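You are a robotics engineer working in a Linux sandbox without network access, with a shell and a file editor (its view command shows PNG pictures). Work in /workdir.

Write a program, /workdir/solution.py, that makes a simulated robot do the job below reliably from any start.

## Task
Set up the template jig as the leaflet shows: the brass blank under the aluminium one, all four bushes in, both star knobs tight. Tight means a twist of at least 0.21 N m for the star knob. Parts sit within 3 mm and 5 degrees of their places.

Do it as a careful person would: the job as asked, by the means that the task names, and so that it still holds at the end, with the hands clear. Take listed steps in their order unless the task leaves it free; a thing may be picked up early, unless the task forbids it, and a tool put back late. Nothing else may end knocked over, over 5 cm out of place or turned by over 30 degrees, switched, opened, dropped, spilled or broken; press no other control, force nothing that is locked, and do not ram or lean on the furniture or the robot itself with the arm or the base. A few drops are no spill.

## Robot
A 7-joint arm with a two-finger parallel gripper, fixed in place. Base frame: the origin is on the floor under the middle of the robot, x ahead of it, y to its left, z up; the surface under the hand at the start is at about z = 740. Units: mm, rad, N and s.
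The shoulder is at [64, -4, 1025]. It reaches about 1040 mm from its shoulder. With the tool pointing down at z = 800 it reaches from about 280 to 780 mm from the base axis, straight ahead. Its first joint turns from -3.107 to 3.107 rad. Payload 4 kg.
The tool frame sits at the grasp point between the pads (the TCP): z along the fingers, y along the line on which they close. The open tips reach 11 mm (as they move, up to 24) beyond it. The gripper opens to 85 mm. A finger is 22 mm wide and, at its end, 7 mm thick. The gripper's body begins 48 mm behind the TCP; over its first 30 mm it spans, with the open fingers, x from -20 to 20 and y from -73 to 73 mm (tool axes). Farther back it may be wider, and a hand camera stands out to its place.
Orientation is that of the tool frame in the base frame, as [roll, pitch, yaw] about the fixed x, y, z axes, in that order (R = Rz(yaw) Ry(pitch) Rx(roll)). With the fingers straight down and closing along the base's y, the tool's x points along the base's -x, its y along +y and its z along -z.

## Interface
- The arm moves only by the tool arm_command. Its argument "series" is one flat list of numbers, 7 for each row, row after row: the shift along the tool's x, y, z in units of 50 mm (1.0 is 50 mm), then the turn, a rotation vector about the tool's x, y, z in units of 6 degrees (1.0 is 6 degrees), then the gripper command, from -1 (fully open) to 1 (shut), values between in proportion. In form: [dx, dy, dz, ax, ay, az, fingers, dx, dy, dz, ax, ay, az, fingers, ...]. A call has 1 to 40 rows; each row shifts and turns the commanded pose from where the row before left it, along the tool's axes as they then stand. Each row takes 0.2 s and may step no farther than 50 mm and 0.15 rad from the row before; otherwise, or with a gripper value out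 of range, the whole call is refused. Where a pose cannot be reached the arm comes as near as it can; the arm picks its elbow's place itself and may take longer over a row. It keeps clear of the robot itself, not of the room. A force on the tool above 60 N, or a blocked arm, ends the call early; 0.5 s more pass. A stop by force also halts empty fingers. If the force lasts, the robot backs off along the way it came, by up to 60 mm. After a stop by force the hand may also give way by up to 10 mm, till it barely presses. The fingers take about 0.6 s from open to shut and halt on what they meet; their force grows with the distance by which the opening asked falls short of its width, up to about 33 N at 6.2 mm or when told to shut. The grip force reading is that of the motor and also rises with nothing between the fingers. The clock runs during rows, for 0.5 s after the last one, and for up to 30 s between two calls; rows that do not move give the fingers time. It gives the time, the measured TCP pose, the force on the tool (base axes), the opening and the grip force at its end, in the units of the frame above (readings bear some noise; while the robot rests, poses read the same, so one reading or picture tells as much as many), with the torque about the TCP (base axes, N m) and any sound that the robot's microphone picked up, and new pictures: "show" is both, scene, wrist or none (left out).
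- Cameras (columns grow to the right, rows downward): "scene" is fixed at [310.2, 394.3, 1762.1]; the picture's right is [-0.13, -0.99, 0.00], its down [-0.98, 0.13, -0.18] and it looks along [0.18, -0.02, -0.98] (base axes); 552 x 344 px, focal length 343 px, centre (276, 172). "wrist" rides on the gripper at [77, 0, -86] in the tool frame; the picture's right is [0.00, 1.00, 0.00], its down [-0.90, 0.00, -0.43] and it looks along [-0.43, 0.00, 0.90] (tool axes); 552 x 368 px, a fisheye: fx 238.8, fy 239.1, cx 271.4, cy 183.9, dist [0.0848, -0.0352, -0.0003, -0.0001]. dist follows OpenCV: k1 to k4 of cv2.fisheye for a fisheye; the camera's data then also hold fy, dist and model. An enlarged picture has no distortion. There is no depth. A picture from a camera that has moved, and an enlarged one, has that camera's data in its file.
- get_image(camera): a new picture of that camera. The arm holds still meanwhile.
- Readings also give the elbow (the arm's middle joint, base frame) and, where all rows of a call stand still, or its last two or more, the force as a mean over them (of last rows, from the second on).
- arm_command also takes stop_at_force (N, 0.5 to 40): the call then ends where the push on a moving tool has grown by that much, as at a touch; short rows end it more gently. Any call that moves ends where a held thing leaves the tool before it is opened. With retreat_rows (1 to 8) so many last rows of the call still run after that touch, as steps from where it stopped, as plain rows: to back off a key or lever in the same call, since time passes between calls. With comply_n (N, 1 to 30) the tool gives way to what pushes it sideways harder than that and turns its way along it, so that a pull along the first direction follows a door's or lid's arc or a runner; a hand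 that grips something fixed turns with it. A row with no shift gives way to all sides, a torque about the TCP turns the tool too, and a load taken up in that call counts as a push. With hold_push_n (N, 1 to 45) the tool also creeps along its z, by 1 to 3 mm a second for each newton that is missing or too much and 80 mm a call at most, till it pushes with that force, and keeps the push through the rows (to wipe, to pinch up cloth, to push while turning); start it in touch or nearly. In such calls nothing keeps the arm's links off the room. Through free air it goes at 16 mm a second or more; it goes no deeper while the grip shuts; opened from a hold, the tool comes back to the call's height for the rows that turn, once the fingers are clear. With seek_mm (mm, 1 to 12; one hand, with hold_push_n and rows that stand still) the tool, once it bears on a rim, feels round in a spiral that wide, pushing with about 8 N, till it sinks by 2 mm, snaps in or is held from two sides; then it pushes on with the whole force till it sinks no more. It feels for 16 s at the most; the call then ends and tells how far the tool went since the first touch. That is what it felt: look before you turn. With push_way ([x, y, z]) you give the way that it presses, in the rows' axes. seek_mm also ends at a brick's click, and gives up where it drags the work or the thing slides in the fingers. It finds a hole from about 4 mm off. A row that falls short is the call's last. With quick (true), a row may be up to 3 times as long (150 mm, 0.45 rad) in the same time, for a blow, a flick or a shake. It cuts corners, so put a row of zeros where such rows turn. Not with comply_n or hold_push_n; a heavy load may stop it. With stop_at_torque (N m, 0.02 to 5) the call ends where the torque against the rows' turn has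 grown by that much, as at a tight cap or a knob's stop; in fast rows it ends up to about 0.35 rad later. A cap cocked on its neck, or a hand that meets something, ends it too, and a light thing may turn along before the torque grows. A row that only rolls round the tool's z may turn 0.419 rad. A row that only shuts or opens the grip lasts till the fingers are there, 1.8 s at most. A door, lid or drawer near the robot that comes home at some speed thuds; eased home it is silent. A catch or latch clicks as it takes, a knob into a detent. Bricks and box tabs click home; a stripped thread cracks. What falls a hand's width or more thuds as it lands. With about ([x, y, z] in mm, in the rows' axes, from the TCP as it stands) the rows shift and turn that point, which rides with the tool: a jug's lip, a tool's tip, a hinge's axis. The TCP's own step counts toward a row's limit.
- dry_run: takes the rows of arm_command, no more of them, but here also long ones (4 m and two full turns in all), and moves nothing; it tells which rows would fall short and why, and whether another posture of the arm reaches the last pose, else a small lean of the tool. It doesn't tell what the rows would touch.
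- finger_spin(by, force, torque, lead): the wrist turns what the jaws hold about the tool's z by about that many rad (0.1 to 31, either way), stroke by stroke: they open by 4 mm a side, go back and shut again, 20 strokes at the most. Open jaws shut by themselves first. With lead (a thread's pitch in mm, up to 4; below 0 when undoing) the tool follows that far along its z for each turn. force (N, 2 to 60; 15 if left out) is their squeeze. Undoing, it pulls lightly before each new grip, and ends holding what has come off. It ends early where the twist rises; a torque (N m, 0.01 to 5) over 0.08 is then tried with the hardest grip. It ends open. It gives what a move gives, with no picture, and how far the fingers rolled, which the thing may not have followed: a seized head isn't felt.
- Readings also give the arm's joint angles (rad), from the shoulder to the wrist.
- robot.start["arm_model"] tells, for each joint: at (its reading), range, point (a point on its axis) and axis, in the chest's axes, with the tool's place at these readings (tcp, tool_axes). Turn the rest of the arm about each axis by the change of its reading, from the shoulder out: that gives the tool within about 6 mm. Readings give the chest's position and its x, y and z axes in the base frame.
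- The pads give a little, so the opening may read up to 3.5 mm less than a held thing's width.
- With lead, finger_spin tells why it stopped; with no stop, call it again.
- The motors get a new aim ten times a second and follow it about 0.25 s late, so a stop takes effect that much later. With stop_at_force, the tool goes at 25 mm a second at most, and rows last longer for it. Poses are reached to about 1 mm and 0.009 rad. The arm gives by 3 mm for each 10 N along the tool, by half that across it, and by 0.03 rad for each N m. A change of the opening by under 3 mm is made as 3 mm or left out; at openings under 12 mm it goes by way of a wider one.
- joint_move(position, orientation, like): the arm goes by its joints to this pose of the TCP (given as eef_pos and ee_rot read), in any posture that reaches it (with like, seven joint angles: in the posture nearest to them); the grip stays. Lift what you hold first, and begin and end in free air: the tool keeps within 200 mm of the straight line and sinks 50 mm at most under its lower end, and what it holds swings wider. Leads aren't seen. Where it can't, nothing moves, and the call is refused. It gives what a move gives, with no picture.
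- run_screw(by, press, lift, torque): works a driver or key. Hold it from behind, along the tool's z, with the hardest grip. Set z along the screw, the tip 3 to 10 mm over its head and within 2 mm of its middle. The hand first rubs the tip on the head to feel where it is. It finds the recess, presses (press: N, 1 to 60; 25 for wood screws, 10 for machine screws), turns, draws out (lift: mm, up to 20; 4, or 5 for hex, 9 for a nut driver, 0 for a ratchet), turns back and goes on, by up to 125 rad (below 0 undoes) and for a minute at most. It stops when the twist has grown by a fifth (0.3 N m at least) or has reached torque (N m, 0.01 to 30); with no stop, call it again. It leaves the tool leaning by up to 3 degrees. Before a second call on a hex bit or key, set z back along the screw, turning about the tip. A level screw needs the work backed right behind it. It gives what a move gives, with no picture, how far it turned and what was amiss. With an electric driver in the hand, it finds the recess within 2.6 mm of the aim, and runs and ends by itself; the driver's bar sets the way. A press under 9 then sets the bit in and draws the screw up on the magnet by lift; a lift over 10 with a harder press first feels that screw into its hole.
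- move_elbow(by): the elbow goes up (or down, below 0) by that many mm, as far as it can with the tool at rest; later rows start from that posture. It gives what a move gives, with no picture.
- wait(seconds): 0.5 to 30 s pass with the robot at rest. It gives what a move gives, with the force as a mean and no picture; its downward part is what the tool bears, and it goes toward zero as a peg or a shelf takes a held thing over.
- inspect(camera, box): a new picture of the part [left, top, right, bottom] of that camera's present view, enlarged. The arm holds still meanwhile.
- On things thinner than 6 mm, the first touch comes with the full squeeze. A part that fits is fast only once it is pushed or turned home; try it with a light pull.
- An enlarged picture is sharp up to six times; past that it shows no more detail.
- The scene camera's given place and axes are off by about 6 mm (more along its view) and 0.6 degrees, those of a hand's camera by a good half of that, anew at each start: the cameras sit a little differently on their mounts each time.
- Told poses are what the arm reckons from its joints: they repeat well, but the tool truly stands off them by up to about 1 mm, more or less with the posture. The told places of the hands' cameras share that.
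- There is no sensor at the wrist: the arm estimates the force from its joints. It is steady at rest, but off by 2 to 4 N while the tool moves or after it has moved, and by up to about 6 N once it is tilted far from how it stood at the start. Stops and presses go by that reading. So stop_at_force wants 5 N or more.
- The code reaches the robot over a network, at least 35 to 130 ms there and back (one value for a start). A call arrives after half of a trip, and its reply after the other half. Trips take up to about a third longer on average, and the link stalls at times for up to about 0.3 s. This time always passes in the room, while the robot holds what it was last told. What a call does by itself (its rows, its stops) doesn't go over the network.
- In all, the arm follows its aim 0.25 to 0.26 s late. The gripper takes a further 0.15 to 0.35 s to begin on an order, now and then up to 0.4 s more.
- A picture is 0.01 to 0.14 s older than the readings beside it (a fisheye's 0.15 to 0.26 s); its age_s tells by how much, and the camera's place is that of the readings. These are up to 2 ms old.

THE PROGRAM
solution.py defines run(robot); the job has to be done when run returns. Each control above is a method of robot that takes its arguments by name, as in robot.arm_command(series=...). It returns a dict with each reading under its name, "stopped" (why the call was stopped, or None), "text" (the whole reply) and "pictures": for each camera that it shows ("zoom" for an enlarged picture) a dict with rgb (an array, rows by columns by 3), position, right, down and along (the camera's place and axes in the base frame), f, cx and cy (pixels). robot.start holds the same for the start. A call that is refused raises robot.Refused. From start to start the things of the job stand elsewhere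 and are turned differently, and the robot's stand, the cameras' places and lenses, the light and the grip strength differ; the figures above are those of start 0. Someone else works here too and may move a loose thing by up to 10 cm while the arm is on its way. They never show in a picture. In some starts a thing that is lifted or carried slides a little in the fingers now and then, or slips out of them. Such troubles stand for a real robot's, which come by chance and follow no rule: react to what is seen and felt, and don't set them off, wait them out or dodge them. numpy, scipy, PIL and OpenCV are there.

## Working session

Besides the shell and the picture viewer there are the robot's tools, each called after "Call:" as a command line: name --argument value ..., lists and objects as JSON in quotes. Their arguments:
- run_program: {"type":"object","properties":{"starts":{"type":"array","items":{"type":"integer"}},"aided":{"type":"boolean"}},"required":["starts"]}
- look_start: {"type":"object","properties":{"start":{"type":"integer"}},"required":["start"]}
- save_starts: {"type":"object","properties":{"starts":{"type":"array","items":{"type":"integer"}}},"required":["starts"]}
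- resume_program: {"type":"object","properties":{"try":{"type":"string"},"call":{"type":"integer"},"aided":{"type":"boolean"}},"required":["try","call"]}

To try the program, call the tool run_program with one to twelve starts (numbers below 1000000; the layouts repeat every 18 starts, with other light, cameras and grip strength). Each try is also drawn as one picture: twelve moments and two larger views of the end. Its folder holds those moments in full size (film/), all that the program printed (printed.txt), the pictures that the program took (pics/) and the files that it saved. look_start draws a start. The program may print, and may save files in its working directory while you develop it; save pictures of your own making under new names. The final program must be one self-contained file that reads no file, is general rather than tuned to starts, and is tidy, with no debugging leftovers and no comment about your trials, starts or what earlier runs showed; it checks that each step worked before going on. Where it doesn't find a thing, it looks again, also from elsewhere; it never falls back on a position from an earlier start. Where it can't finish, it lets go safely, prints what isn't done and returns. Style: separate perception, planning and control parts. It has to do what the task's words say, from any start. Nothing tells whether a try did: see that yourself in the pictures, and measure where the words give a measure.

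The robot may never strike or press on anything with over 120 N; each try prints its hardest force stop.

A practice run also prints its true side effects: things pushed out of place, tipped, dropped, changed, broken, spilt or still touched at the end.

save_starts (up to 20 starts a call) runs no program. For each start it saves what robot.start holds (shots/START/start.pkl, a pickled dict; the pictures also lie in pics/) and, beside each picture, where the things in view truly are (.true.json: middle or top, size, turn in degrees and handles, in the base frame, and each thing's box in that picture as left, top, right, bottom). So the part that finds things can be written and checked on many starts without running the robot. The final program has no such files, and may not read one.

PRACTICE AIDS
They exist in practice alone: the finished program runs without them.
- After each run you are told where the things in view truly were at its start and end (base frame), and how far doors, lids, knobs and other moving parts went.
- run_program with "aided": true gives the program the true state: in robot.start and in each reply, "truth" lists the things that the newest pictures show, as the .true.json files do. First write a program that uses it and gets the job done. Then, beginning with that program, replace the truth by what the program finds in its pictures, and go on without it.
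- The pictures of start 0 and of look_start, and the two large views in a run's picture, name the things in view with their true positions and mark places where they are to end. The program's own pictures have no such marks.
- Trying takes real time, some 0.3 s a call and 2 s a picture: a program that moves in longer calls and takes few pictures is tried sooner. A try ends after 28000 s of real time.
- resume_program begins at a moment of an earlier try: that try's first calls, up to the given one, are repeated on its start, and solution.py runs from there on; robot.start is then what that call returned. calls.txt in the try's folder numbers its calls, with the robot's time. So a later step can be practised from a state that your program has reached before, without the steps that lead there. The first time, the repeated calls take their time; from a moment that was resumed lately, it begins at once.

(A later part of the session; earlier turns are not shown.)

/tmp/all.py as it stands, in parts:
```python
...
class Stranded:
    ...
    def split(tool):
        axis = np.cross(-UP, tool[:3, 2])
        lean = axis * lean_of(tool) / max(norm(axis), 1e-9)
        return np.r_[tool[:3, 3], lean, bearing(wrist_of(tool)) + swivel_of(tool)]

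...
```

View /workdir/dev/a.png

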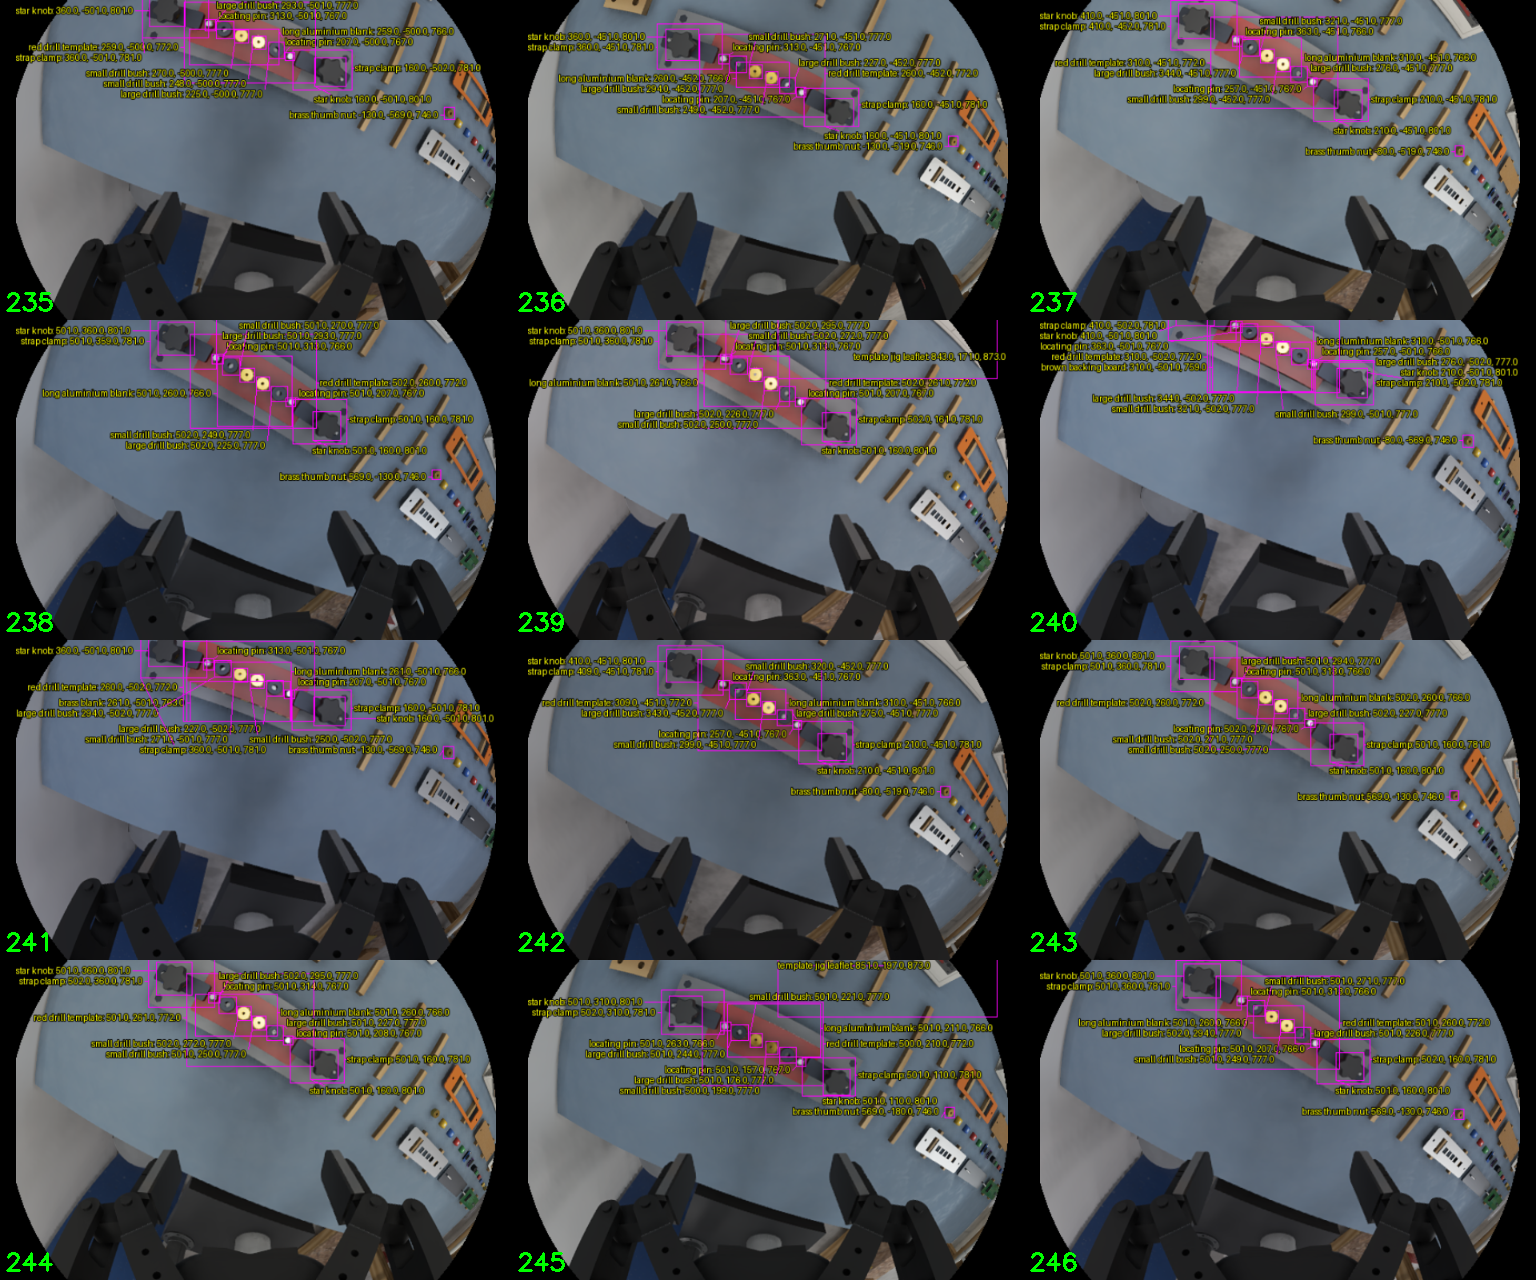

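View /workdir/dev/b.png

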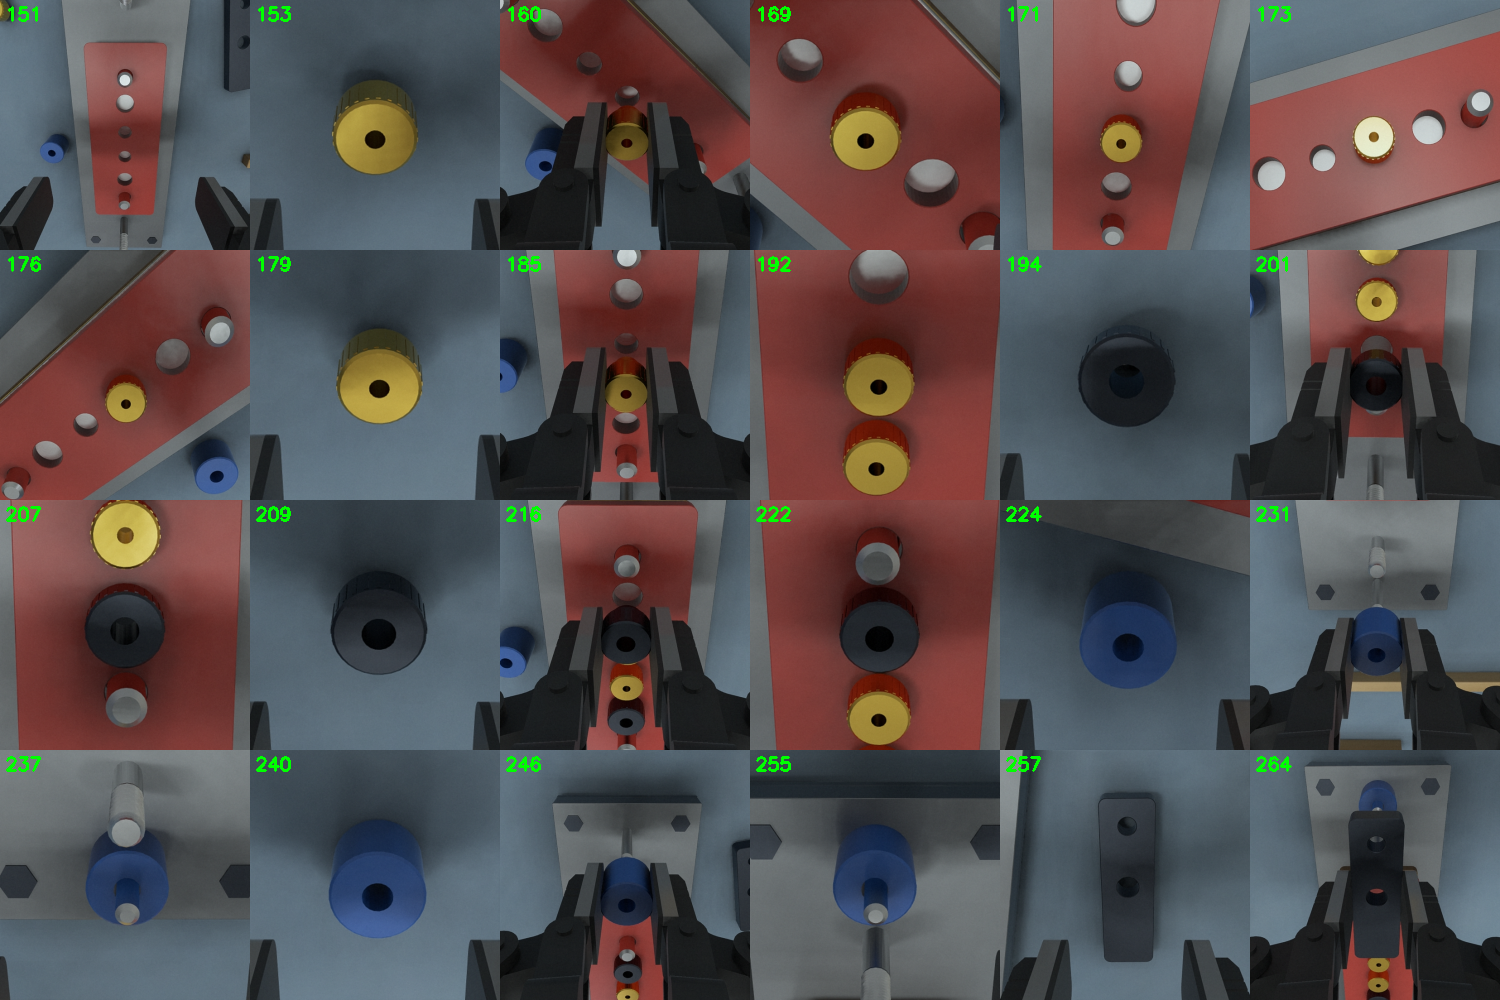

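Call:
run_program --starts '[247,248,249,250,251,252,253,254,255,256,257,258]'

```text
start 247: the program ran to its end; ended at 951 s after 309 calls; force stops 0; side effects: none; picture: runs/062_start247/film.png
truly, at the start (base frame, mm): locating pin middle [541.0, 472.0, 766.0], turned -90.0 degrees; locating pin middle [541.0, 428.0, 766.0], turned -90.0 degrees; brown backing board middle [664.0, 139.0, 755.0], turned -89.0 degrees; brass blank middle [486.0, -45.0, 753.0], turned -90.0 degrees; long aluminium blank middle [658.0, -45.0, 753.0], turned -90.0 degrees; red drill template middle [572.0, -45.0, 756.0], turned -90.0 degrees; large drill bush middle [367.0, 130.0, 749.0], turned -176.0 degrees; small drill bush middle [360.0, 438.0, 749.0], turned -29.0 degrees; small drill bush middle [310.0, 63.0, 749.0], turned 4.0 degrees; large drill bush middle [331.0, 338.0, 749.0], turned 18.0 degrees; blue heel spacer middle [659.0, 544.0, 750.0], turned -144.0 degrees; strap clamp middle [398.0, 294.0, 745.0], turned -116.0 degrees; blue heel spacer middle [409.0, 136.0, 750.0], turned -37.0 degrees; strap clamp middle [432.0, 408.0, 745.0], turned 68.0 degrees; star knob middle [653.0, 429.0, 754.0], turned -44.0 degrees; star knob middle [282.0, 522.0, 754.0], turned 37.0 degrees
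truly, at the end (base frame, mm): locating pin middle [501.0, 263.0, 766.0], turned -90.0 degrees; locating pin middle [502.0, 157.0, 767.0], turned -89.0 degrees; brown backing board middle [501.0, 210.0, 759.0], turned -90.0 degrees; brass blank middle [501.0, 211.0, 763.0], turned -89.0 degrees; long aluminium blank middle [502.0, 211.0, 766.0], turned -89.0 degrees; red drill template middle [502.0, 210.0, 772.0], turned -89.0 degrees; large drill bush middle [502.0, 177.0, 777.0], turned -145.0 degrees; small drill bush middle [502.0, 222.0, 777.0], turned -28.0 degrees; small drill bush middle [502.0, 199.0, 777.0], turned 3.0 degrees; large drill bush middle [501.0, 245.0, 777.0], turned 18.0 degrees; blue heel spacer middle [501.0, 336.0, 766.0], turned -128.0 degrees; strap clamp middle [501.0, 110.0, 781.0], turned -90.0 degrees; strap clamp middle [501.0, 310.0, 781.0], turned 90.0 degrees; star knob middle [501.0, 110.0, 801.0], turned -74.0 degrees; star knob middle [501.0, 310.0, 801.0], turned -12.0 degrees; template jig leaflet middle [840.0, 146.0, 873.0], turned -91.0 degrees
Trying again: the fingers did not close on the strap clamp.
Trying again: the strap clamp does not lie as it was seen.
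The jig is set up and both knobs are tight.

start 248: the program ran to its end; ended at 970 s after 312 calls; force stops 0; side effects: none; picture: runs/062_start248/film.png
truly, at the start (base frame, mm): locating pin middle [522.0, -541.0, 766.0], turned 180.0 degrees; locating pin middle [478.0, -541.0, 766.0], turned 180.0 degrees; brown backing board middle [190.0, -658.0, 755.0], turned 180.0 degrees; brass blank middle [5.0, -486.0, 753.0], turned 180.0 degrees; long aluminium blank middle [5.0, -658.0, 753.0], turned 180.0 degrees; red drill template middle [5.0, -572.0, 756.0], turned 180.0 degrees; large drill bush middle [234.0, -368.0, 749.0], turned 17.0 degrees; small drill bush middle [195.0, -592.0, 749.0], turned -94.0 degrees; small drill bush middle [231.0, -555.0, 749.0], turned 109.0 degrees; large drill bush middle [242.0, -414.0, 749.0], turned -121.0 degrees; blue heel spacer middle [144.0, -412.0, 750.0], turned -60.0 degrees; strap clamp middle [331.0, -622.0, 745.0], turned 57.0 degrees; blue heel spacer middle [374.0, -327.0, 750.0], turned 93.0 degrees; strap clamp middle [435.0, -692.0, 745.0], turned -127.0 degrees; star knob middle [581.0, -703.0, 754.0], turned 91.0 degrees; star knob middle [509.0, -364.0, 754.0], turned -50.0 degrees
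truly, at the end (base frame, mm): locating pin middle [313.0, -501.0, 767.0], turned -180.0 degrees; locating pin middle [207.0, -501.0, 767.0], turned -180.0 degrees; brass blank middle [260.0, -501.0, 763.0], turned -180.0 degrees; long aluminium blank middle [260.0, -501.0, 766.0], turned 180.0 degrees; red drill template middle [260.0, -502.0, 772.0], turned 180.0 degrees; large drill bush middle [294.0, -502.0, 777.0], turned 17.0 degrees; small drill bush middle [271.0, -502.0, 777.0], turned -94.0 degrees; small drill bush middle [249.0, -502.0, 777.0], turned 106.0 degrees; large drill bush middle [226.0, -501.0, 777.0], turned -106.0 degrees; strap clamp middle [160.0, -501.0, 781.0], turned 180.0 degrees; blue heel spacer middle [386.0, -501.0, 766.0], turned 95.0 degrees; strap clamp middle [360.0, -502.0, 781.0], turned 1.0 degrees; star knob middle [360.0, -501.0, 801.0], turned 72.0 degrees; star knob middle [160.0, -501.0, 801.0], turned -102.0 degrees; brass thumb nut middle [-130.0, -569.0, 746.0], turned -90.0 degrees
Trying again: the fingers did not close on the strap clamp.
Trying again: the strap clamp does not lie as it was seen.
The jig is set up and both knobs are tight.

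start 249: the program ran to its end; ended at 912 s after 298 calls; force stops 0; side effects: none; picture: runs/062_start249/film.png
truly, at the start (base frame, mm): brown backing board middle [190.0, -658.0, 755.0], turned -180.0 degrees; brass blank middle [5.0, -486.0, 753.0], turned -180.0 degrees; long aluminium blank middle [5.0, -661.0, 753.0], turned -178.0 degrees; red drill template middle [5.0, -572.0, 756.0], turned -180.0 degrees; large drill bush middle [532.0, -397.0, 749.0], turned -58.0 degrees; small drill bush middle [180.0, -586.0, 749.0], turned -101.0 degrees; small drill bush middle [157.0, -446.0, 749.0], turned 107.0 degrees; large drill bush middle [287.0, -401.0, 749.0], turned 58.0 degrees; blue heel spacer middle [321.0, -609.0, 750.0], turned -34.0 degrees; strap clamp middle [409.0, -673.0, 745.0], turned -128.0 degrees; blue heel spacer middle [231.0, -398.0, 750.0], turned -120.0 degrees; strap clamp middle [330.0, -366.0, 745.0], turned 94.0 degrees; star knob middle [572.0, -486.0, 754.0], turned -144.0 degrees; star knob middle [557.0, -646.0, 754.0], turned -143.0 degrees
truly, at the end (base frame, mm): locating pin middle [313.0, -501.0, 766.0], turned 180.0 degrees; locating pin middle [207.0, -502.0, 767.0], turned 179.0 degrees; brown backing board middle [260.0, -501.0, 759.0], turned -180.0 degrees; long aluminium blank middle [261.0, -502.0, 766.0], turned -180.0 degrees; red drill template middle [261.0, -502.0, 772.0], turned -180.0 degrees; large drill bush middle [295.0, -501.0, 777.0], turned -28.0 degrees; small drill bush middle [272.0, -502.0, 777.0], turned -103.0 degrees; small drill bush middle [249.0, -502.0, 777.0], turned 107.0 degrees; large drill bush middle [227.0, -502.0, 777.0], turned 58.0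 degrees; blue heel spacer middle [387.0, -501.0, 766.0], turned -34.0 degrees; strap clamp middle [360.0, -501.0, 781.0], turned 0.0 degrees; strap clamp middle [161.0, -501.0, 781.0], turned -180.0 degrees; star knob middle [160.0, -501.0, 801.0], turned -165.0 degrees; star knob middle [360.0, -501.0, 801.0], turned -164.0 degrees; brass thumb nut middle [-130.0, -569.0, 746.0], turned -90.0 degrees
The jig is set up and both knobs are tight.

start 250: the program ran to its end; ended at 920 s after 292 calls; force stops 0; side effects: none; picture: runs/062_start250/film.png
truly, at the start (base frame, mm): locating pin middle [541.0, 522.0, 766.0], turned -90.0 degrees; locating pin middle [541.0, 478.0, 766.0], turned -90.0 degrees; brown backing board middle [658.0, 190.0, 755.0], turned -90.0 degrees; brass blank middle [486.0, 5.0, 753.0], turned -90.0 degrees; long aluminium blank middle [658.0, 5.0, 753.0], turned -90.0 degrees; red drill template middle [572.0, 5.0, 756.0], turned -90.0 degrees; large drill bush middle [343.0, 496.0, 749.0], turned 140.0 degrees; small drill bush middle [339.0, 407.0, 749.0], turned 116.0 degrees; small drill bush middle [372.0, 171.0, 749.0], turned 98.0 degrees; large drill bush middle [643.0, 448.0, 749.0], turned 4.0 degrees; blue heel spacer middle [409.0, 313.0, 750.0], turned 155.0 degrees; strap clamp middle [714.0, 518.0, 745.0], turned -172.0 degrees; blue heel spacer middle [424.0, 255.0, 750.0], turned -146.0 degrees; strap clamp middle [546.0, 589.0, 745.0], turned -150.0 degrees; star knob middle [437.0, 178.0, 754.0], turned -79.0 degrees; star knob middle [634.0, 347.0, 754.0], turned 72.0 degrees
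truly, at the end (base frame, mm): locating pin middle [501.0, 313.0, 767.0], turned -91.0 degrees; locating pin middle [501.0, 207.0, 766.0], turned -90.0 degrees; brown backing board middle [501.0, 260.0, 759.0], turned -90.0 degrees; brass blank middle [501.0, 260.0, 763.0], turned -90.0 degrees; long aluminium blank middle [501.0, 259.0, 766.0], turned -90.0 degrees; red drill template middle [501.0, 259.0, 772.0], turned -90.0 degrees; large drill bush middle [501.0, 294.0, 777.0], turned 139.0 degrees; small drill bush middle [501.0, 270.0, 777.0], turned 116.0 degrees; small drill bush middle [501.0, 249.0, 777.0], turned 99.0 degrees; large drill bush middle [501.0, 225.0, 777.0], turned 16.0 degrees; blue heel spacer middle [501.0, 386.0, 766.0], turned 156.0 degrees; strap clamp middle [501.0, 359.0, 781.0], turned 90.0 degrees; strap clamp middle [501.0, 161.0, 781.0], turned -90.0 degrees; star knob middle [501.0, 160.0, 801.0], turned -130.0 degrees; star knob middle [501.0, 360.0, 801.0], turned 40.0 degrees; template jig leaflet middle [840.0, 179.0, 873.0], turned -90.0 degrees
The jig is set up and both knobs are tight.

start 251: the program ran to its end; ended at 1378 s after 419 calls; force stops 0; side effects: none; picture: runs/062_start251/film.png
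truly, at the start (base frame, mm): locating pin middle [522.0, -541.0, 766.0], turned 180.0 degrees; locating pin middle [478.0, -541.0, 766.0], turned 180.0 degrees; brown backing board middle [190.0, -658.0, 755.0], turned 180.0 degrees; brass blank middle [5.0, -486.0, 753.0], turned 180.0 degrees; long aluminium blank middle [5.0, -658.0, 753.0], turned 180.0 degrees; red drill template middle [5.0, -572.0, 756.0], turned 180.0 degrees; large drill bush middle [142.0, -592.0, 749.0], turned 5.0 degrees; small drill bush middle [89.0, -718.0, 749.0], turned 113.0 degrees; small drill bush middle [544.0, -432.0, 749.0], turned 145.0 degrees; large drill bush middle [327.0, -712.0, 749.0], turned 171.0 degrees; blue heel spacer middle [312.0, -407.0, 750.0], turned 34.0 degrees; strap clamp middle [457.0, -693.0, 745.0], turned -26.0 degrees; blue heel spacer middle [501.0, -427.0, 750.0], turned -77.0 degrees; strap clamp middle [348.0, -635.0, 745.0], turned -61.0 degrees; star knob middle [220.0, -585.0, 754.0], turned -159.0 degrees; star knob middle [591.0, -683.0, 754.0], turned 32.0 degrees
truly, at the end (base frame, mm): locating pin middle [313.0, -501.0, 767.0], turned -96.0 degrees; locating pin middle [207.0, -501.0, 767.0], turned -180.0 degrees; brown backing board middle [260.0, -501.0, 759.0], turned 180.0 degrees; brass blank middle [260.0, -501.0, 763.0], turned 180.0 degrees; long aluminium blank middle [260.0, -501.0, 766.0], turned 180.0 degrees; red drill template middle [260.0, -501.0, 772.0], turned 179.0 degrees; large drill bush middle [226.0, -501.0, 777.0], turned 40.0 degrees; small drill bush middle [249.0, -501.0, 777.0], turned 114.0 degrees; small drill bush middle [271.0, -501.0, 777.0], turned -157.0 degrees; large drill bush middle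 [294.0, -502.0, 777.0], turned -129.0 degrees; blue heel spacer middle [135.0, -501.0, 766.0], turned 34.0 degrees; strap clamp middle [359.0, -501.0, 781.0], turned 0.0 degrees; blue heel spacer middle [386.0, -501.0, 766.0], turned -76.0 degrees; strap clamp middle [160.0, -501.0, 781.0], turned -180.0 degrees; star knob middle [160.0, -501.0, 801.0], turned 17.0 degrees; star knob middle [360.0, -501.0, 801.0], turned 12.0 degrees
Trying again: the locating pin did not stay as it was put.
Trying again: the aluminium blank slipped out of the fingers.
Trying again: the strap clamp slipped out of the fingers.
The jig is set up and both knobs are tight.

start 252: the program ran to its end; ended at 1148 s after 358 calls; force stops 0; side effects: none; picture: runs/062_start252/film.png
truly, at the start (base frame, mm): locating pin middle [541.0, 522.0, 766.0], turned -90.0 degrees; locating pin middle [541.0, 478.0, 766.0], turned -90.0 degrees; brown backing board middle [658.0, 190.0, 755.0], turned -90.0 degrees; brass blank middle [486.0, 5.0, 753.0], turned -90.0 degrees; long aluminium blank middle [658.0, 5.0, 753.0], turned -90.0 degrees; red drill template middle [572.0, 5.0, 756.0], turned -90.0 degrees; large drill bush middle [587.0, 370.0, 749.0], turned 58.0 degrees; small drill bush middle [576.0, 164.0, 749.0], turned -75.0 degrees; small drill bush middle [381.0, 234.0, 749.0], turned -55.0 degrees; large drill bush middle [463.0, 453.0, 749.0], turned -131.0 degrees; blue heel spacer middle [513.0, 561.0, 750.0], turned -80.0 degrees; strap clamp middle [305.0, 448.0, 745.0], turned 88.0 degrees; blue heel spacer middle [418.0, 529.0, 750.0], turned 122.0 degrees; strap clamp middle [641.0, 273.0, 745.0], turned 98.0 degrees; star knob middle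 [646.0, 403.0, 754.0], turned -127.0 degrees; star knob middle [334.0, 301.0, 754.0], turned -38.0 degrees
truly, at the end (base frame, mm): locating pin middle [501.0, 313.0, 766.0], turned -90.0 degrees; locating pin middle [501.0, 207.0, 766.0], turned -89.0 degrees; brown backing board middle [501.0, 260.0, 759.0], turned -90.0 degrees; brass blank middle [501.0, 261.0, 763.0], turned -90.0 degrees; long aluminium blank middle [501.0, 260.0, 766.0], turned -90.0 degrees; red drill template middle [501.0, 260.0, 772.0], turned -90.0 degrees; large drill bush middle [501.0, 226.0, 777.0], turned 58.0 degrees; small drill bush middle [501.0, 249.0, 777.0], turned -75.0 degrees; small drill bush middle [500.0, 271.0, 777.0], turned -53.0 degrees; large drill bush middle [501.0, 294.0, 777.0], turned -132.0 degrees; blue heel spacer middle [501.0, 386.0, 766.0], turned 84.0 degrees; strap clamp middle [501.0, 360.0, 781.0], turned 90.0 degrees; strap clamp middle [501.0, 160.0, 781.0], turned -90.0 degrees; star knob middle [501.0, 360.0, 801.0], turned 161.0 degrees; star knob middle [501.0, 160.0, 801.0], turned -71.0 degrees; brass thumb nut middle [569.0, -130.0, 746.0], turned 0.0 degrees
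Trying again: the aluminium blank slipped out of the fingers.
The jig is set up and both knobs are tight.

start 253: the program ran to its end; ended at 938 s after 298 calls; force stops 0; side effects: none; picture: runs/062_start253/film.png
truly, at the start (base frame, mm): locating pin middle [522.0, -541.0, 766.0], turned 180.0 degrees; locating pin middle [478.0, -541.0, 766.0], turned 180.0 degrees; brown backing board middle [190.0, -658.0, 755.0], turned 180.0 degrees; brass blank middle [5.0, -486.0, 753.0], turned 180.0 degrees; long aluminium blank middle [5.0, -658.0, 753.0], turned 180.0 degrees; red drill template middle [5.0, -572.0, 756.0], turned 180.0 degrees; large drill bush middle [583.0, -511.0, 749.0], turned 15.0 degrees; small drill bush middle [155.0, -383.0, 749.0], turned 108.0 degrees; small drill bush middle [210.0, -380.0, 749.0], turned -7.0 degrees; large drill bush middle [502.0, -589.0, 749.0], turned 89.0 degrees; blue heel spacer middle [539.0, -447.0, 750.0], turned 172.0 degrees; strap clamp middle [465.0, -427.0, 745.0], turned -114.0 degrees; blue heel spacer middle [387.0, -397.0, 750.0], turned 39.0 degrees; strap clamp middle [274.0, -401.0, 745.0], turned 35.0 degrees; star knob middle [178.0, -594.0, 754.0], turned 70.0 degrees; star knob middle [302.0, -670.0, 754.0], turned 81.0 degrees
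truly, at the end (base frame, mm): locating pin middle [313.0, -501.0, 767.0], turned -180.0 degrees; locating pin middle [207.0, -501.0, 767.0], turned -180.0 degrees; brown backing board middle [260.0, -501.0, 759.0], turned 180.0 degrees; brass blank middle [260.0, -501.0, 763.0], turned 180.0 degrees; long aluminium blank middle [261.0, -501.0, 766.0], turned 180.0 degrees; red drill template middle [261.0, -500.0, 772.0], turned 180.0 degrees; large drill bush middle [295.0, -501.0, 777.0], turned -1.0 degrees; small drill bush middle [272.0, -500.0, 777.0], turned 105.0 degrees; small drill bush middle [250.0, -501.0, 777.0], turned -6.0 degrees; large drill bush middle [227.0, -500.0, 777.0], turned 149.0 degrees; blue heel spacer middle [386.0, -502.0, 766.0], turned -138.0 degrees; strap clamp middle [360.0, -502.0, 781.0], turned 0.0 degrees; strap clamp middle [160.0, -501.0, 781.0], turned -180.0 degrees; star knob middle [160.0, -501.0, 801.0], turned 17.0 degrees; star knob middle [360.0, -501.0, 801.0], turned 19.0 degrees; brass thumb nut middle [-130.0, -569.0, 746.0], turned -90.0 degrees
The jig is set up and both knobs are tight.

start 254: the program ran to its end; ended at 936 s after 306 calls; force stops 0; side effects: none; picture: runs/062_start254/film.png
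truly, at the start (base frame, mm): locating pin middle [522.0, -491.0, 766.0], turned 180.0 degrees; locating pin middle [478.0, -491.0, 766.0], turned 180.0 degrees; brown backing board middle [190.0, -608.0, 755.0], turned 180.0 degrees; brass blank middle [5.0, -436.0, 753.0], turned 180.0 degrees; long aluminium blank middle [5.0, -608.0, 753.0], turned 180.0 degrees; red drill template middle [5.0, -522.0, 756.0], turned 180.0 degrees; large drill bush middle [383.0, -361.0, 749.0], turned -144.0 degrees; small drill bush middle [548.0, -650.0, 749.0], turned -147.0 degrees; small drill bush middle [318.0, -631.0, 749.0], turned -99.0 degrees; large drill bush middle [591.0, -500.0, 749.0], turned 167.0 degrees; blue heel spacer middle [578.0, -583.0, 750.0], turned 73.0 degrees; strap clamp middle [393.0, -649.0, 745.0], turned -19.0 degrees; blue heel spacer middle [586.0, -355.0, 750.0], turned 159.0 degrees; strap clamp middle [494.0, -579.0, 745.0], turned 27.0 degrees; star knob middle [263.0, -313.0, 754.0], turned 43.0 degrees; star knob middle [390.0, -253.0, 754.0], turned 48.0 degrees
truly, at the end (base frame, mm): locating pin middle [313.0, -452.0, 767.0], turned 179.0 degrees; locating pin middle [207.0, -451.0, 767.0], turned -180.0 degrees; brown backing board middle [260.0, -451.0, 759.0], turned -180.0 degrees; long aluminium blank middle [260.0, -452.0, 766.0], turned 180.0 degrees; red drill template middle [260.0, -452.0, 772.0], turned 180.0 degrees; large drill bush middle [226.0, -452.0, 777.0], turned -144.0 degrees; small drill bush middle [271.0, -452.0, 777.0], turned -118.0 degrees; small drill bush middle [249.0, -452.0, 777.0], turned -101.0 degrees; large drill bush middle [294.0, -452.0, 777.0], turned 178.0 degrees; blue heel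 spacer middle [386.0, -452.0, 766.0], turned 117.0 degrees; strap clamp middle [160.0, -452.0, 781.0], turned 180.0 degrees; strap clamp middle [360.0, -452.0, 781.0], turned 0.0 degrees; star knob middle [160.0, -451.0, 801.0], turned 14.0 degrees; star knob middle [360.0, -451.0, 801.0], turned 19.0 degrees; brass thumb nut middle [-130.0, -519.0, 746.0], turned -90.0 degrees; template jig leaflet middle [292.0, -818.0, 873.0], turned 178.0 degrees
Trying again: the large bush does not lie as it was seen.
The jig is set up and both knobs are tight.

start 255: the program ran to its end; ended at 1013 s after 325 calls; force stops 0; side effects: none; picture: runs/062_start255/film.png
truly, at the start (base frame, mm): locating pin middle [572.0, -491.0, 766.0], turned 180.0 degrees; locating pin middle [528.0, -491.0, 766.0], turned 180.0 degrees; brown backing board middle [240.0, -608.0, 755.0], turned 180.0 degrees; brass blank middle [55.0, -439.0, 753.0], turned 179.0 degrees; long aluminium blank middle [55.0, -608.0, 753.0], turned 180.0 degrees; red drill template middle [55.0, -522.0, 756.0], turned 180.0 degrees; large drill bush middle [450.0, -645.0, 749.0], turned 89.0 degrees; small drill bush middle [275.0, -366.0, 749.0], turned -122.0 degrees; small drill bush middle [211.0, -319.0, 749.0], turned 25.0 degrees; large drill bush middle [455.0, -558.0, 749.0], turned 4.0 degrees; blue heel spacer middle [639.0, -501.0, 750.0], turned 22.0 degrees; strap clamp middle [373.0, -609.0, 745.0], turned 168.0 degrees; blue heel spacer middle [528.0, -529.0, 750.0], turned -3.0 degrees; strap clamp middle [385.0, -344.0, 745.0], turned 166.0 degrees; star knob middle [333.0, -506.0, 754.0], turned 75.0 degrees; star knob middle [589.0, -277.0, 754.0],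 turned 40.0 degrees
truly, at the end (base frame, mm): locating pin middle [363.0, -452.0, 767.0], turned -179.0 degrees; locating pin middle [257.0, -452.0, 767.0], turned -173.0 degrees; brown backing board middle [310.0, -452.0, 759.0], turned -180.0 degrees; brass blank middle [310.0, -452.0, 763.0], turned -179.0 degrees; long aluminium blank middle [309.0, -452.0, 766.0], turned -179.0 degrees; red drill template middle [309.0, -453.0, 772.0], turned -180.0 degrees; large drill bush middle [344.0, -452.0, 777.0], turned 135.0 degrees; small drill bush middle [298.0, -453.0, 777.0], turned -137.0 degrees; small drill bush middle [320.0, -453.0, 777.0], turned 41.0 degrees; large drill bush middle [275.0, -453.0, 777.0], turned 6.0 degrees; blue heel spacer middle [435.0, -451.0, 766.0], turned 8.0 degrees; strap clamp middle [210.0, -451.0, 781.0], turned 180.0 degrees; strap clamp middle [410.0, -451.0, 781.0], turned 0.0 degrees; star knob middle [210.0, -451.0, 801.0], turned 18.0 degrees; star knob middle [410.0, -451.0, 801.0], turned 19.0 degrees; brass thumb nut middle [-80.0, -519.0, 746.0], turned -90.0 degrees
Trying again: the fingers did not close on the strap clamp.
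Trying again: the strap clamp does not lie as it was seen.
Trying again: the strap clamp slipped out of the fingers.
The jig is set up and both knobs are tight.

start 256: the program ran to its end; ended at 1146 s after 368 calls; force stops 0; side effects: none; picture: runs/062_start256/film.png
truly, at the start (base frame, mm): locating pin middle [541.0, 522.0, 766.0], turned -90.0 degrees; locating pin middle [541.0, 478.0, 766.0], turned -90.0 degrees; brown backing board middle [658.0, 190.0, 755.0], turned -90.0 degrees; brass blank middle [486.0, 5.0, 753.0], turned -90.0 degrees; long aluminium blank middle [658.0, 5.0, 753.0], turned -90.0 degrees; red drill template middle [572.0, 5.0, 756.0], turned -90.0 degrees; large drill bush middle [627.0, 495.0, 749.0], turned 40.0 degrees; small drill bush middle [404.0, 306.0, 749.0], turned 70.0 degrees; small drill bush middle [355.0, 349.0, 749.0], turned 30.0 degrees; large drill bush middle [632.0, 422.0, 749.0], turned -75.0 degrees; blue heel spacer middle [629.0, 306.0, 750.0], turned 173.0 degrees; strap clamp middle [386.0, 442.0, 745.0], turned -170.0 degrees; blue heel spacer middle [675.0, 548.0, 750.0], turned -149.0 degrees; strap clamp middle [451.0, 553.0, 745.0], turned -43.0 degrees; star knob middle [538.0, 590.0, 754.0], turned 100.0 degrees; star knob middle [375.0, 516.0, 754.0], turned 62.0 degrees
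truly, at the end (base frame, mm): locating pin middle [501.0, 313.0, 767.0], turned -110.0 degrees; locating pin middle [501.0, 207.0, 767.0], turned -90.0 degrees; brown backing board middle [501.0, 260.0, 759.0], turned -90.0 degrees; brass blank middle [501.0, 260.0, 763.0], turned -90.0 degrees; long aluminium blank middle [501.0, 260.0, 766.0], turned -90.0 degrees; red drill template middle [502.0, 260.0, 772.0], turned -90.0 degrees; large drill bush middle [502.0, 295.0, 777.0], turned 73.0 degrees; small drill bush middle [502.0, 249.0, 777.0], turned 72.0 degrees; small drill bush middle [502.0, 271.0, 777.0], turned 31.0 degrees; large drill bush middle [502.0, 226.0, 777.0], turned -75.0 degrees; strap clamp middle [501.0, 160.0, 781.0], turned -90.0 degrees; blue heel spacer middle [501.0, 386.0, 766.0], turned -126.0 degrees; strap clamp middle [501.0, 359.0, 781.0], turned 90.0 degrees; star knob middle [501.0, 360.0, 801.0], turned 106.0 degrees; star knob middle [501.0, 160.0, 801.0], turned -129.0 degrees; brass thumb nut middle [569.0, -130.0, 746.0], turned 0.0 degrees
Trying again: the locating pin slipped out of the fingers.
Trying again: the aluminium blank slipped out of the fingers.
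Trying again: the heel spacer slipped out of the fingers.
Trying again: the strap clamp slipped out of the fingers.
Trying again: the fingers did not close on the star knob.
Trying again: the star knob does not lie as it was seen.
The jig is set up and both knobs are tight.

start 257: the program ran to its end; ended at 964 s after 306 calls; force stops 0; side effects: none; picture: runs/062_start257/film.png
truly, at the start (base frame, mm): locating pin middle [541.0, 522.0, 766.0], turned -90.0 degrees; locating pin middle [541.0, 478.0, 766.0], turned -90.0 degrees; brown backing board middle [658.0, 190.0, 755.0], turned -90.0 degrees; brass blank middle [486.0, 5.0, 753.0], turned -90.0 degrees; long aluminium blank middle [658.0, 5.0, 753.0], turned -90.0 degrees; red drill template middle [572.0, 5.0, 756.0], turned -90.0 degrees; large drill bush middle [418.0, 397.0, 749.0], turned -110.0 degrees; small drill bush middle [590.0, 425.0, 749.0], turned 21.0 degrees; small drill bush middle [605.0, 363.0, 749.0], turned -14.0 degrees; large drill bush middle [321.0, 542.0, 749.0], turned -10.0 degrees; blue heel spacer middle [410.0, 173.0, 750.0], turned 2.0 degrees; strap clamp middle [656.0, 339.0, 745.0], turned -109.0 degrees; blue heel spacer middle [637.0, 493.0, 750.0], turned 76.0 degrees; strap clamp middle [709.0, 559.0, 745.0], turned 116.0 degrees; star knob middle [591.0, 518.0, 754.0], turned -91.0 degrees; star knob middle [391.0, 495.0, 754.0], turned -155.0 degrees
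truly, at the end (base frame, mm): locating pin middle [501.0, 313.0, 767.0], turned -91.0 degrees; locating pin middle [501.0, 207.0, 767.0], turned -92.0 degrees; brown backing board middle [501.0, 260.0, 759.0], turned -90.0 degrees; brass blank middle [501.0, 260.0, 763.0], turned -90.0 degrees; long aluminium blank middle [502.0, 261.0, 766.0], turned -90.0 degrees; red drill template middle [502.0, 261.0, 772.0], turned -90.0 degrees; large drill bush middle [502.0, 227.0, 777.0], turned -108.0 degrees; small drill bush middle [502.0, 272.0, 777.0], turned 19.0 degrees; small drill bush middle [502.0, 249.0, 777.0], turned -14.0 degrees; large drill bush middle [502.0, 295.0, 777.0], turned 36.0 degrees; blue heel spacer middle [501.0, 135.0, 766.0], turned 2.0 degrees; strap clamp middle [501.0, 161.0, 781.0], turned -90.0 degrees; blue heel spacer middle [501.0, 386.0, 766.0], turned 135.0 degrees; strap clamp middle [501.0, 360.0, 781.0], turned 90.0 degrees; star knob middle [501.0, 360.0, 801.0], turned -139.0 degrees; star knob middle [501.0, 160.0, 801.0], turned 168.0 degrees
The jig is set up and both knobs are tight.

start 258: the program ran to its end; ended at 893 s after 298 calls; force stops 0; side effects: none; picture: runs/062_start258/film.png
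truly, at the start (base frame, mm): locating pin middle [572.0, -541.0, 766.0], turned 180.0 degrees; locating pin middle [528.0, -541.0, 766.0], turned 180.0 degrees; brown backing board middle [240.0, -658.0, 755.0], turned 180.0 degrees; brass blank middle [55.0, -486.0, 753.0], turned 180.0 degrees; long aluminium blank middle [55.0, -658.0, 753.0], turned 180.0 degrees; red drill template middle [55.0, -572.0, 756.0], turned 180.0 degrees; large drill bush middle [335.0, -327.0, 749.0], turned 180.0 degrees; small drill bush middle [188.0, -272.0, 749.0], turned 140.0 degrees; small drill bush middle [253.0, -421.0, 749.0], turned -49.0 degrees; large drill bush middle [436.0, -399.0, 749.0], turned 83.0 degrees; blue heel spacer middle [479.0, -685.0, 750.0], turned 141.0 degrees; strap clamp middle [279.0, -583.0, 745.0], turned -50.0 degrees; blue heel spacer middle [380.0, -631.0, 750.0], turned -102.0 degrees; strap clamp middle [485.0, -597.0, 745.0], turned -131.0 degrees; star knob middle [406.0, -314.0, 754.0], turned -142.0 degrees; star knob middle [573.0, -426.0, 754.0], turned -131.0 degrees
truly, at the end (base frame, mm): locating pin middle [363.0, -501.0, 767.0], turned 180.0 degrees; locating pin middle [257.0, -501.0, 767.0], turned -179.0 degrees; brown backing board middle [310.0, -501.0, 759.0], turned -180.0 degrees; brass blank middle [310.0, -501.0, 763.0], turned -180.0 degrees; long aluminium blank middle [310.0, -502.0, 766.0], turned -180.0 degrees; red drill template middle [309.0, -501.0, 772.0], turned -180.0 degrees; large drill bush middle [343.0, -502.0, 777.0], turned 180.0 degrees; small drill bush middle [320.0, -501.0, 777.0], turned 80.0 degrees; small drill bush middle [298.0, -502.0, 777.0], turned -47.0 degrees; large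 drill bush middle [275.0, -502.0, 777.0], turned 82.0 degrees; blue heel spacer middle [436.0, -501.0, 766.0], turned 170.0 degrees; strap clamp middle [210.0, -502.0, 781.0], turned 180.0 degrees; strap clamp middle [410.0, -501.0, 781.0], turned 0.0 degrees; star knob middle [210.0, -501.0, 801.0], turned -163.0 degrees; star knob middle [410.0, -501.0, 801.0], turned -163.0 degrees; brass thumb nut middle [-80.0, -569.0, 746.0], turned -90.0 degrees
The jig is set up and both knobs are tight.
```

```bash
cd /workdir; for r in 056 057 059 061 062; do cat runs/${r}_*/printed.txt; done | grep Trying | sort | uniq -c | sort -rn; ls -d runs/05[679]_* runs/06[12]_* | wc -l
for r in 061_start239 061_start246 062_start251 062_start252 062_start256; do echo $r; ls runs/$r/pics | grep png | sed -n '34,50p' | tr '\n' ' ' | sed 's/_zoom.png//g'; echo; done
python -c "
import cv2,glob,numpy as np
ims=[]
for n in range(247,259):
    im=cv2.imread(f'runs/062_start{n}/film.png')
    c=im[600:820,720:1200].copy(); cv2.putText(c,str(n),(5,210),0,.8,(0,255,0),2); ims.append(c)
cv2.imwrite('dev/a.png',np.vstack([np.hstack(ims[i:i+3]) for i in range(0,12,3)]))
ims=[]
for r in '061_start239 061_start246 062_start251 062_start252 062_start256'.split():
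    fs=sorted(glob.glob(f'runs/{r}/pics/*_zoom.png'))
    k={'062_start251':27,'062_start256':27}.get(r,23)
    for f in fs[k:k+8]:
        c=cv2.resize(cv2.imread(f),(190,190),interpolation=cv2.INTER_AREA); cv2.putText(c,r[-3:]+':'+f.split('/')[-1][:3],(5,15),0,.5,(0,255,0),2); ims.append(c)
cv2.imwrite('dev/b.png',np.vstack([np.hstack(ims[i:i+8]) for i in range(0,40,8)]))
"
```

```text
      6 Trying again: the strap clamp does not lie as it was seen.
      5 Trying again: the fingers did not close on the strap clamp.
      5 Trying again: the aluminium blank slipped out of the fingers.
      4 Trying again: the strap clamp slipped out of the fingers.
      4 Trying again: the star knob does not lie as it was seen.
      3 Trying again: the small bush did not stay as it was put.
      3 Trying again: the fingers did not close on the small bush.
      2 Trying again: the small bush slipped out of the fingers.
      2 Trying again: the small bush does not lie as it was seen.
      2 Trying again: the locating pin slipped out of the fingers.
      2 Trying again: the large bush slipped out of the fingers.
      2 Trying again: the heel spacer slipped out of the fingers.
      2 Trying again: the heel spacer is not where it was seen.
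      2 Trying again: the brass blank slipped out of the fingers.
      2 Trying again: the brass blank had to be pushed into the open.
      2 Trying again: the backing board slipped out of the fingers.
      1 Trying again: the star knob slipped out of the fingers.
      1 Trying again: the small bush is not where it was seen.
      1 Trying again: the locating pin did not stay as it was put.
      1 Trying again: the large bush does not lie as it was seen.
      1 Trying again: the fingers did not close on the star knob.
      1 Trying again: the fingers did not close on the heel spacer.
60
061_start239
130 133 139 149 152 158 166 168 175 183 185 191 198 200 207 214 216 
061_start246
130 133 139 146 148 155 161 164 170 178 180 187 193 195 202 208 210 
062_start251
139 147 149 156 162 165 172 175 177 179 182 184 186 189 191 193 195 
062_start252
131 134 136 138 140 143 145 147 150 152 154 156 159 161 163 166 172 
062_start256
127 130 136 145 147 154 164 166 173 180 182 189 195 198 204 211 213 
```

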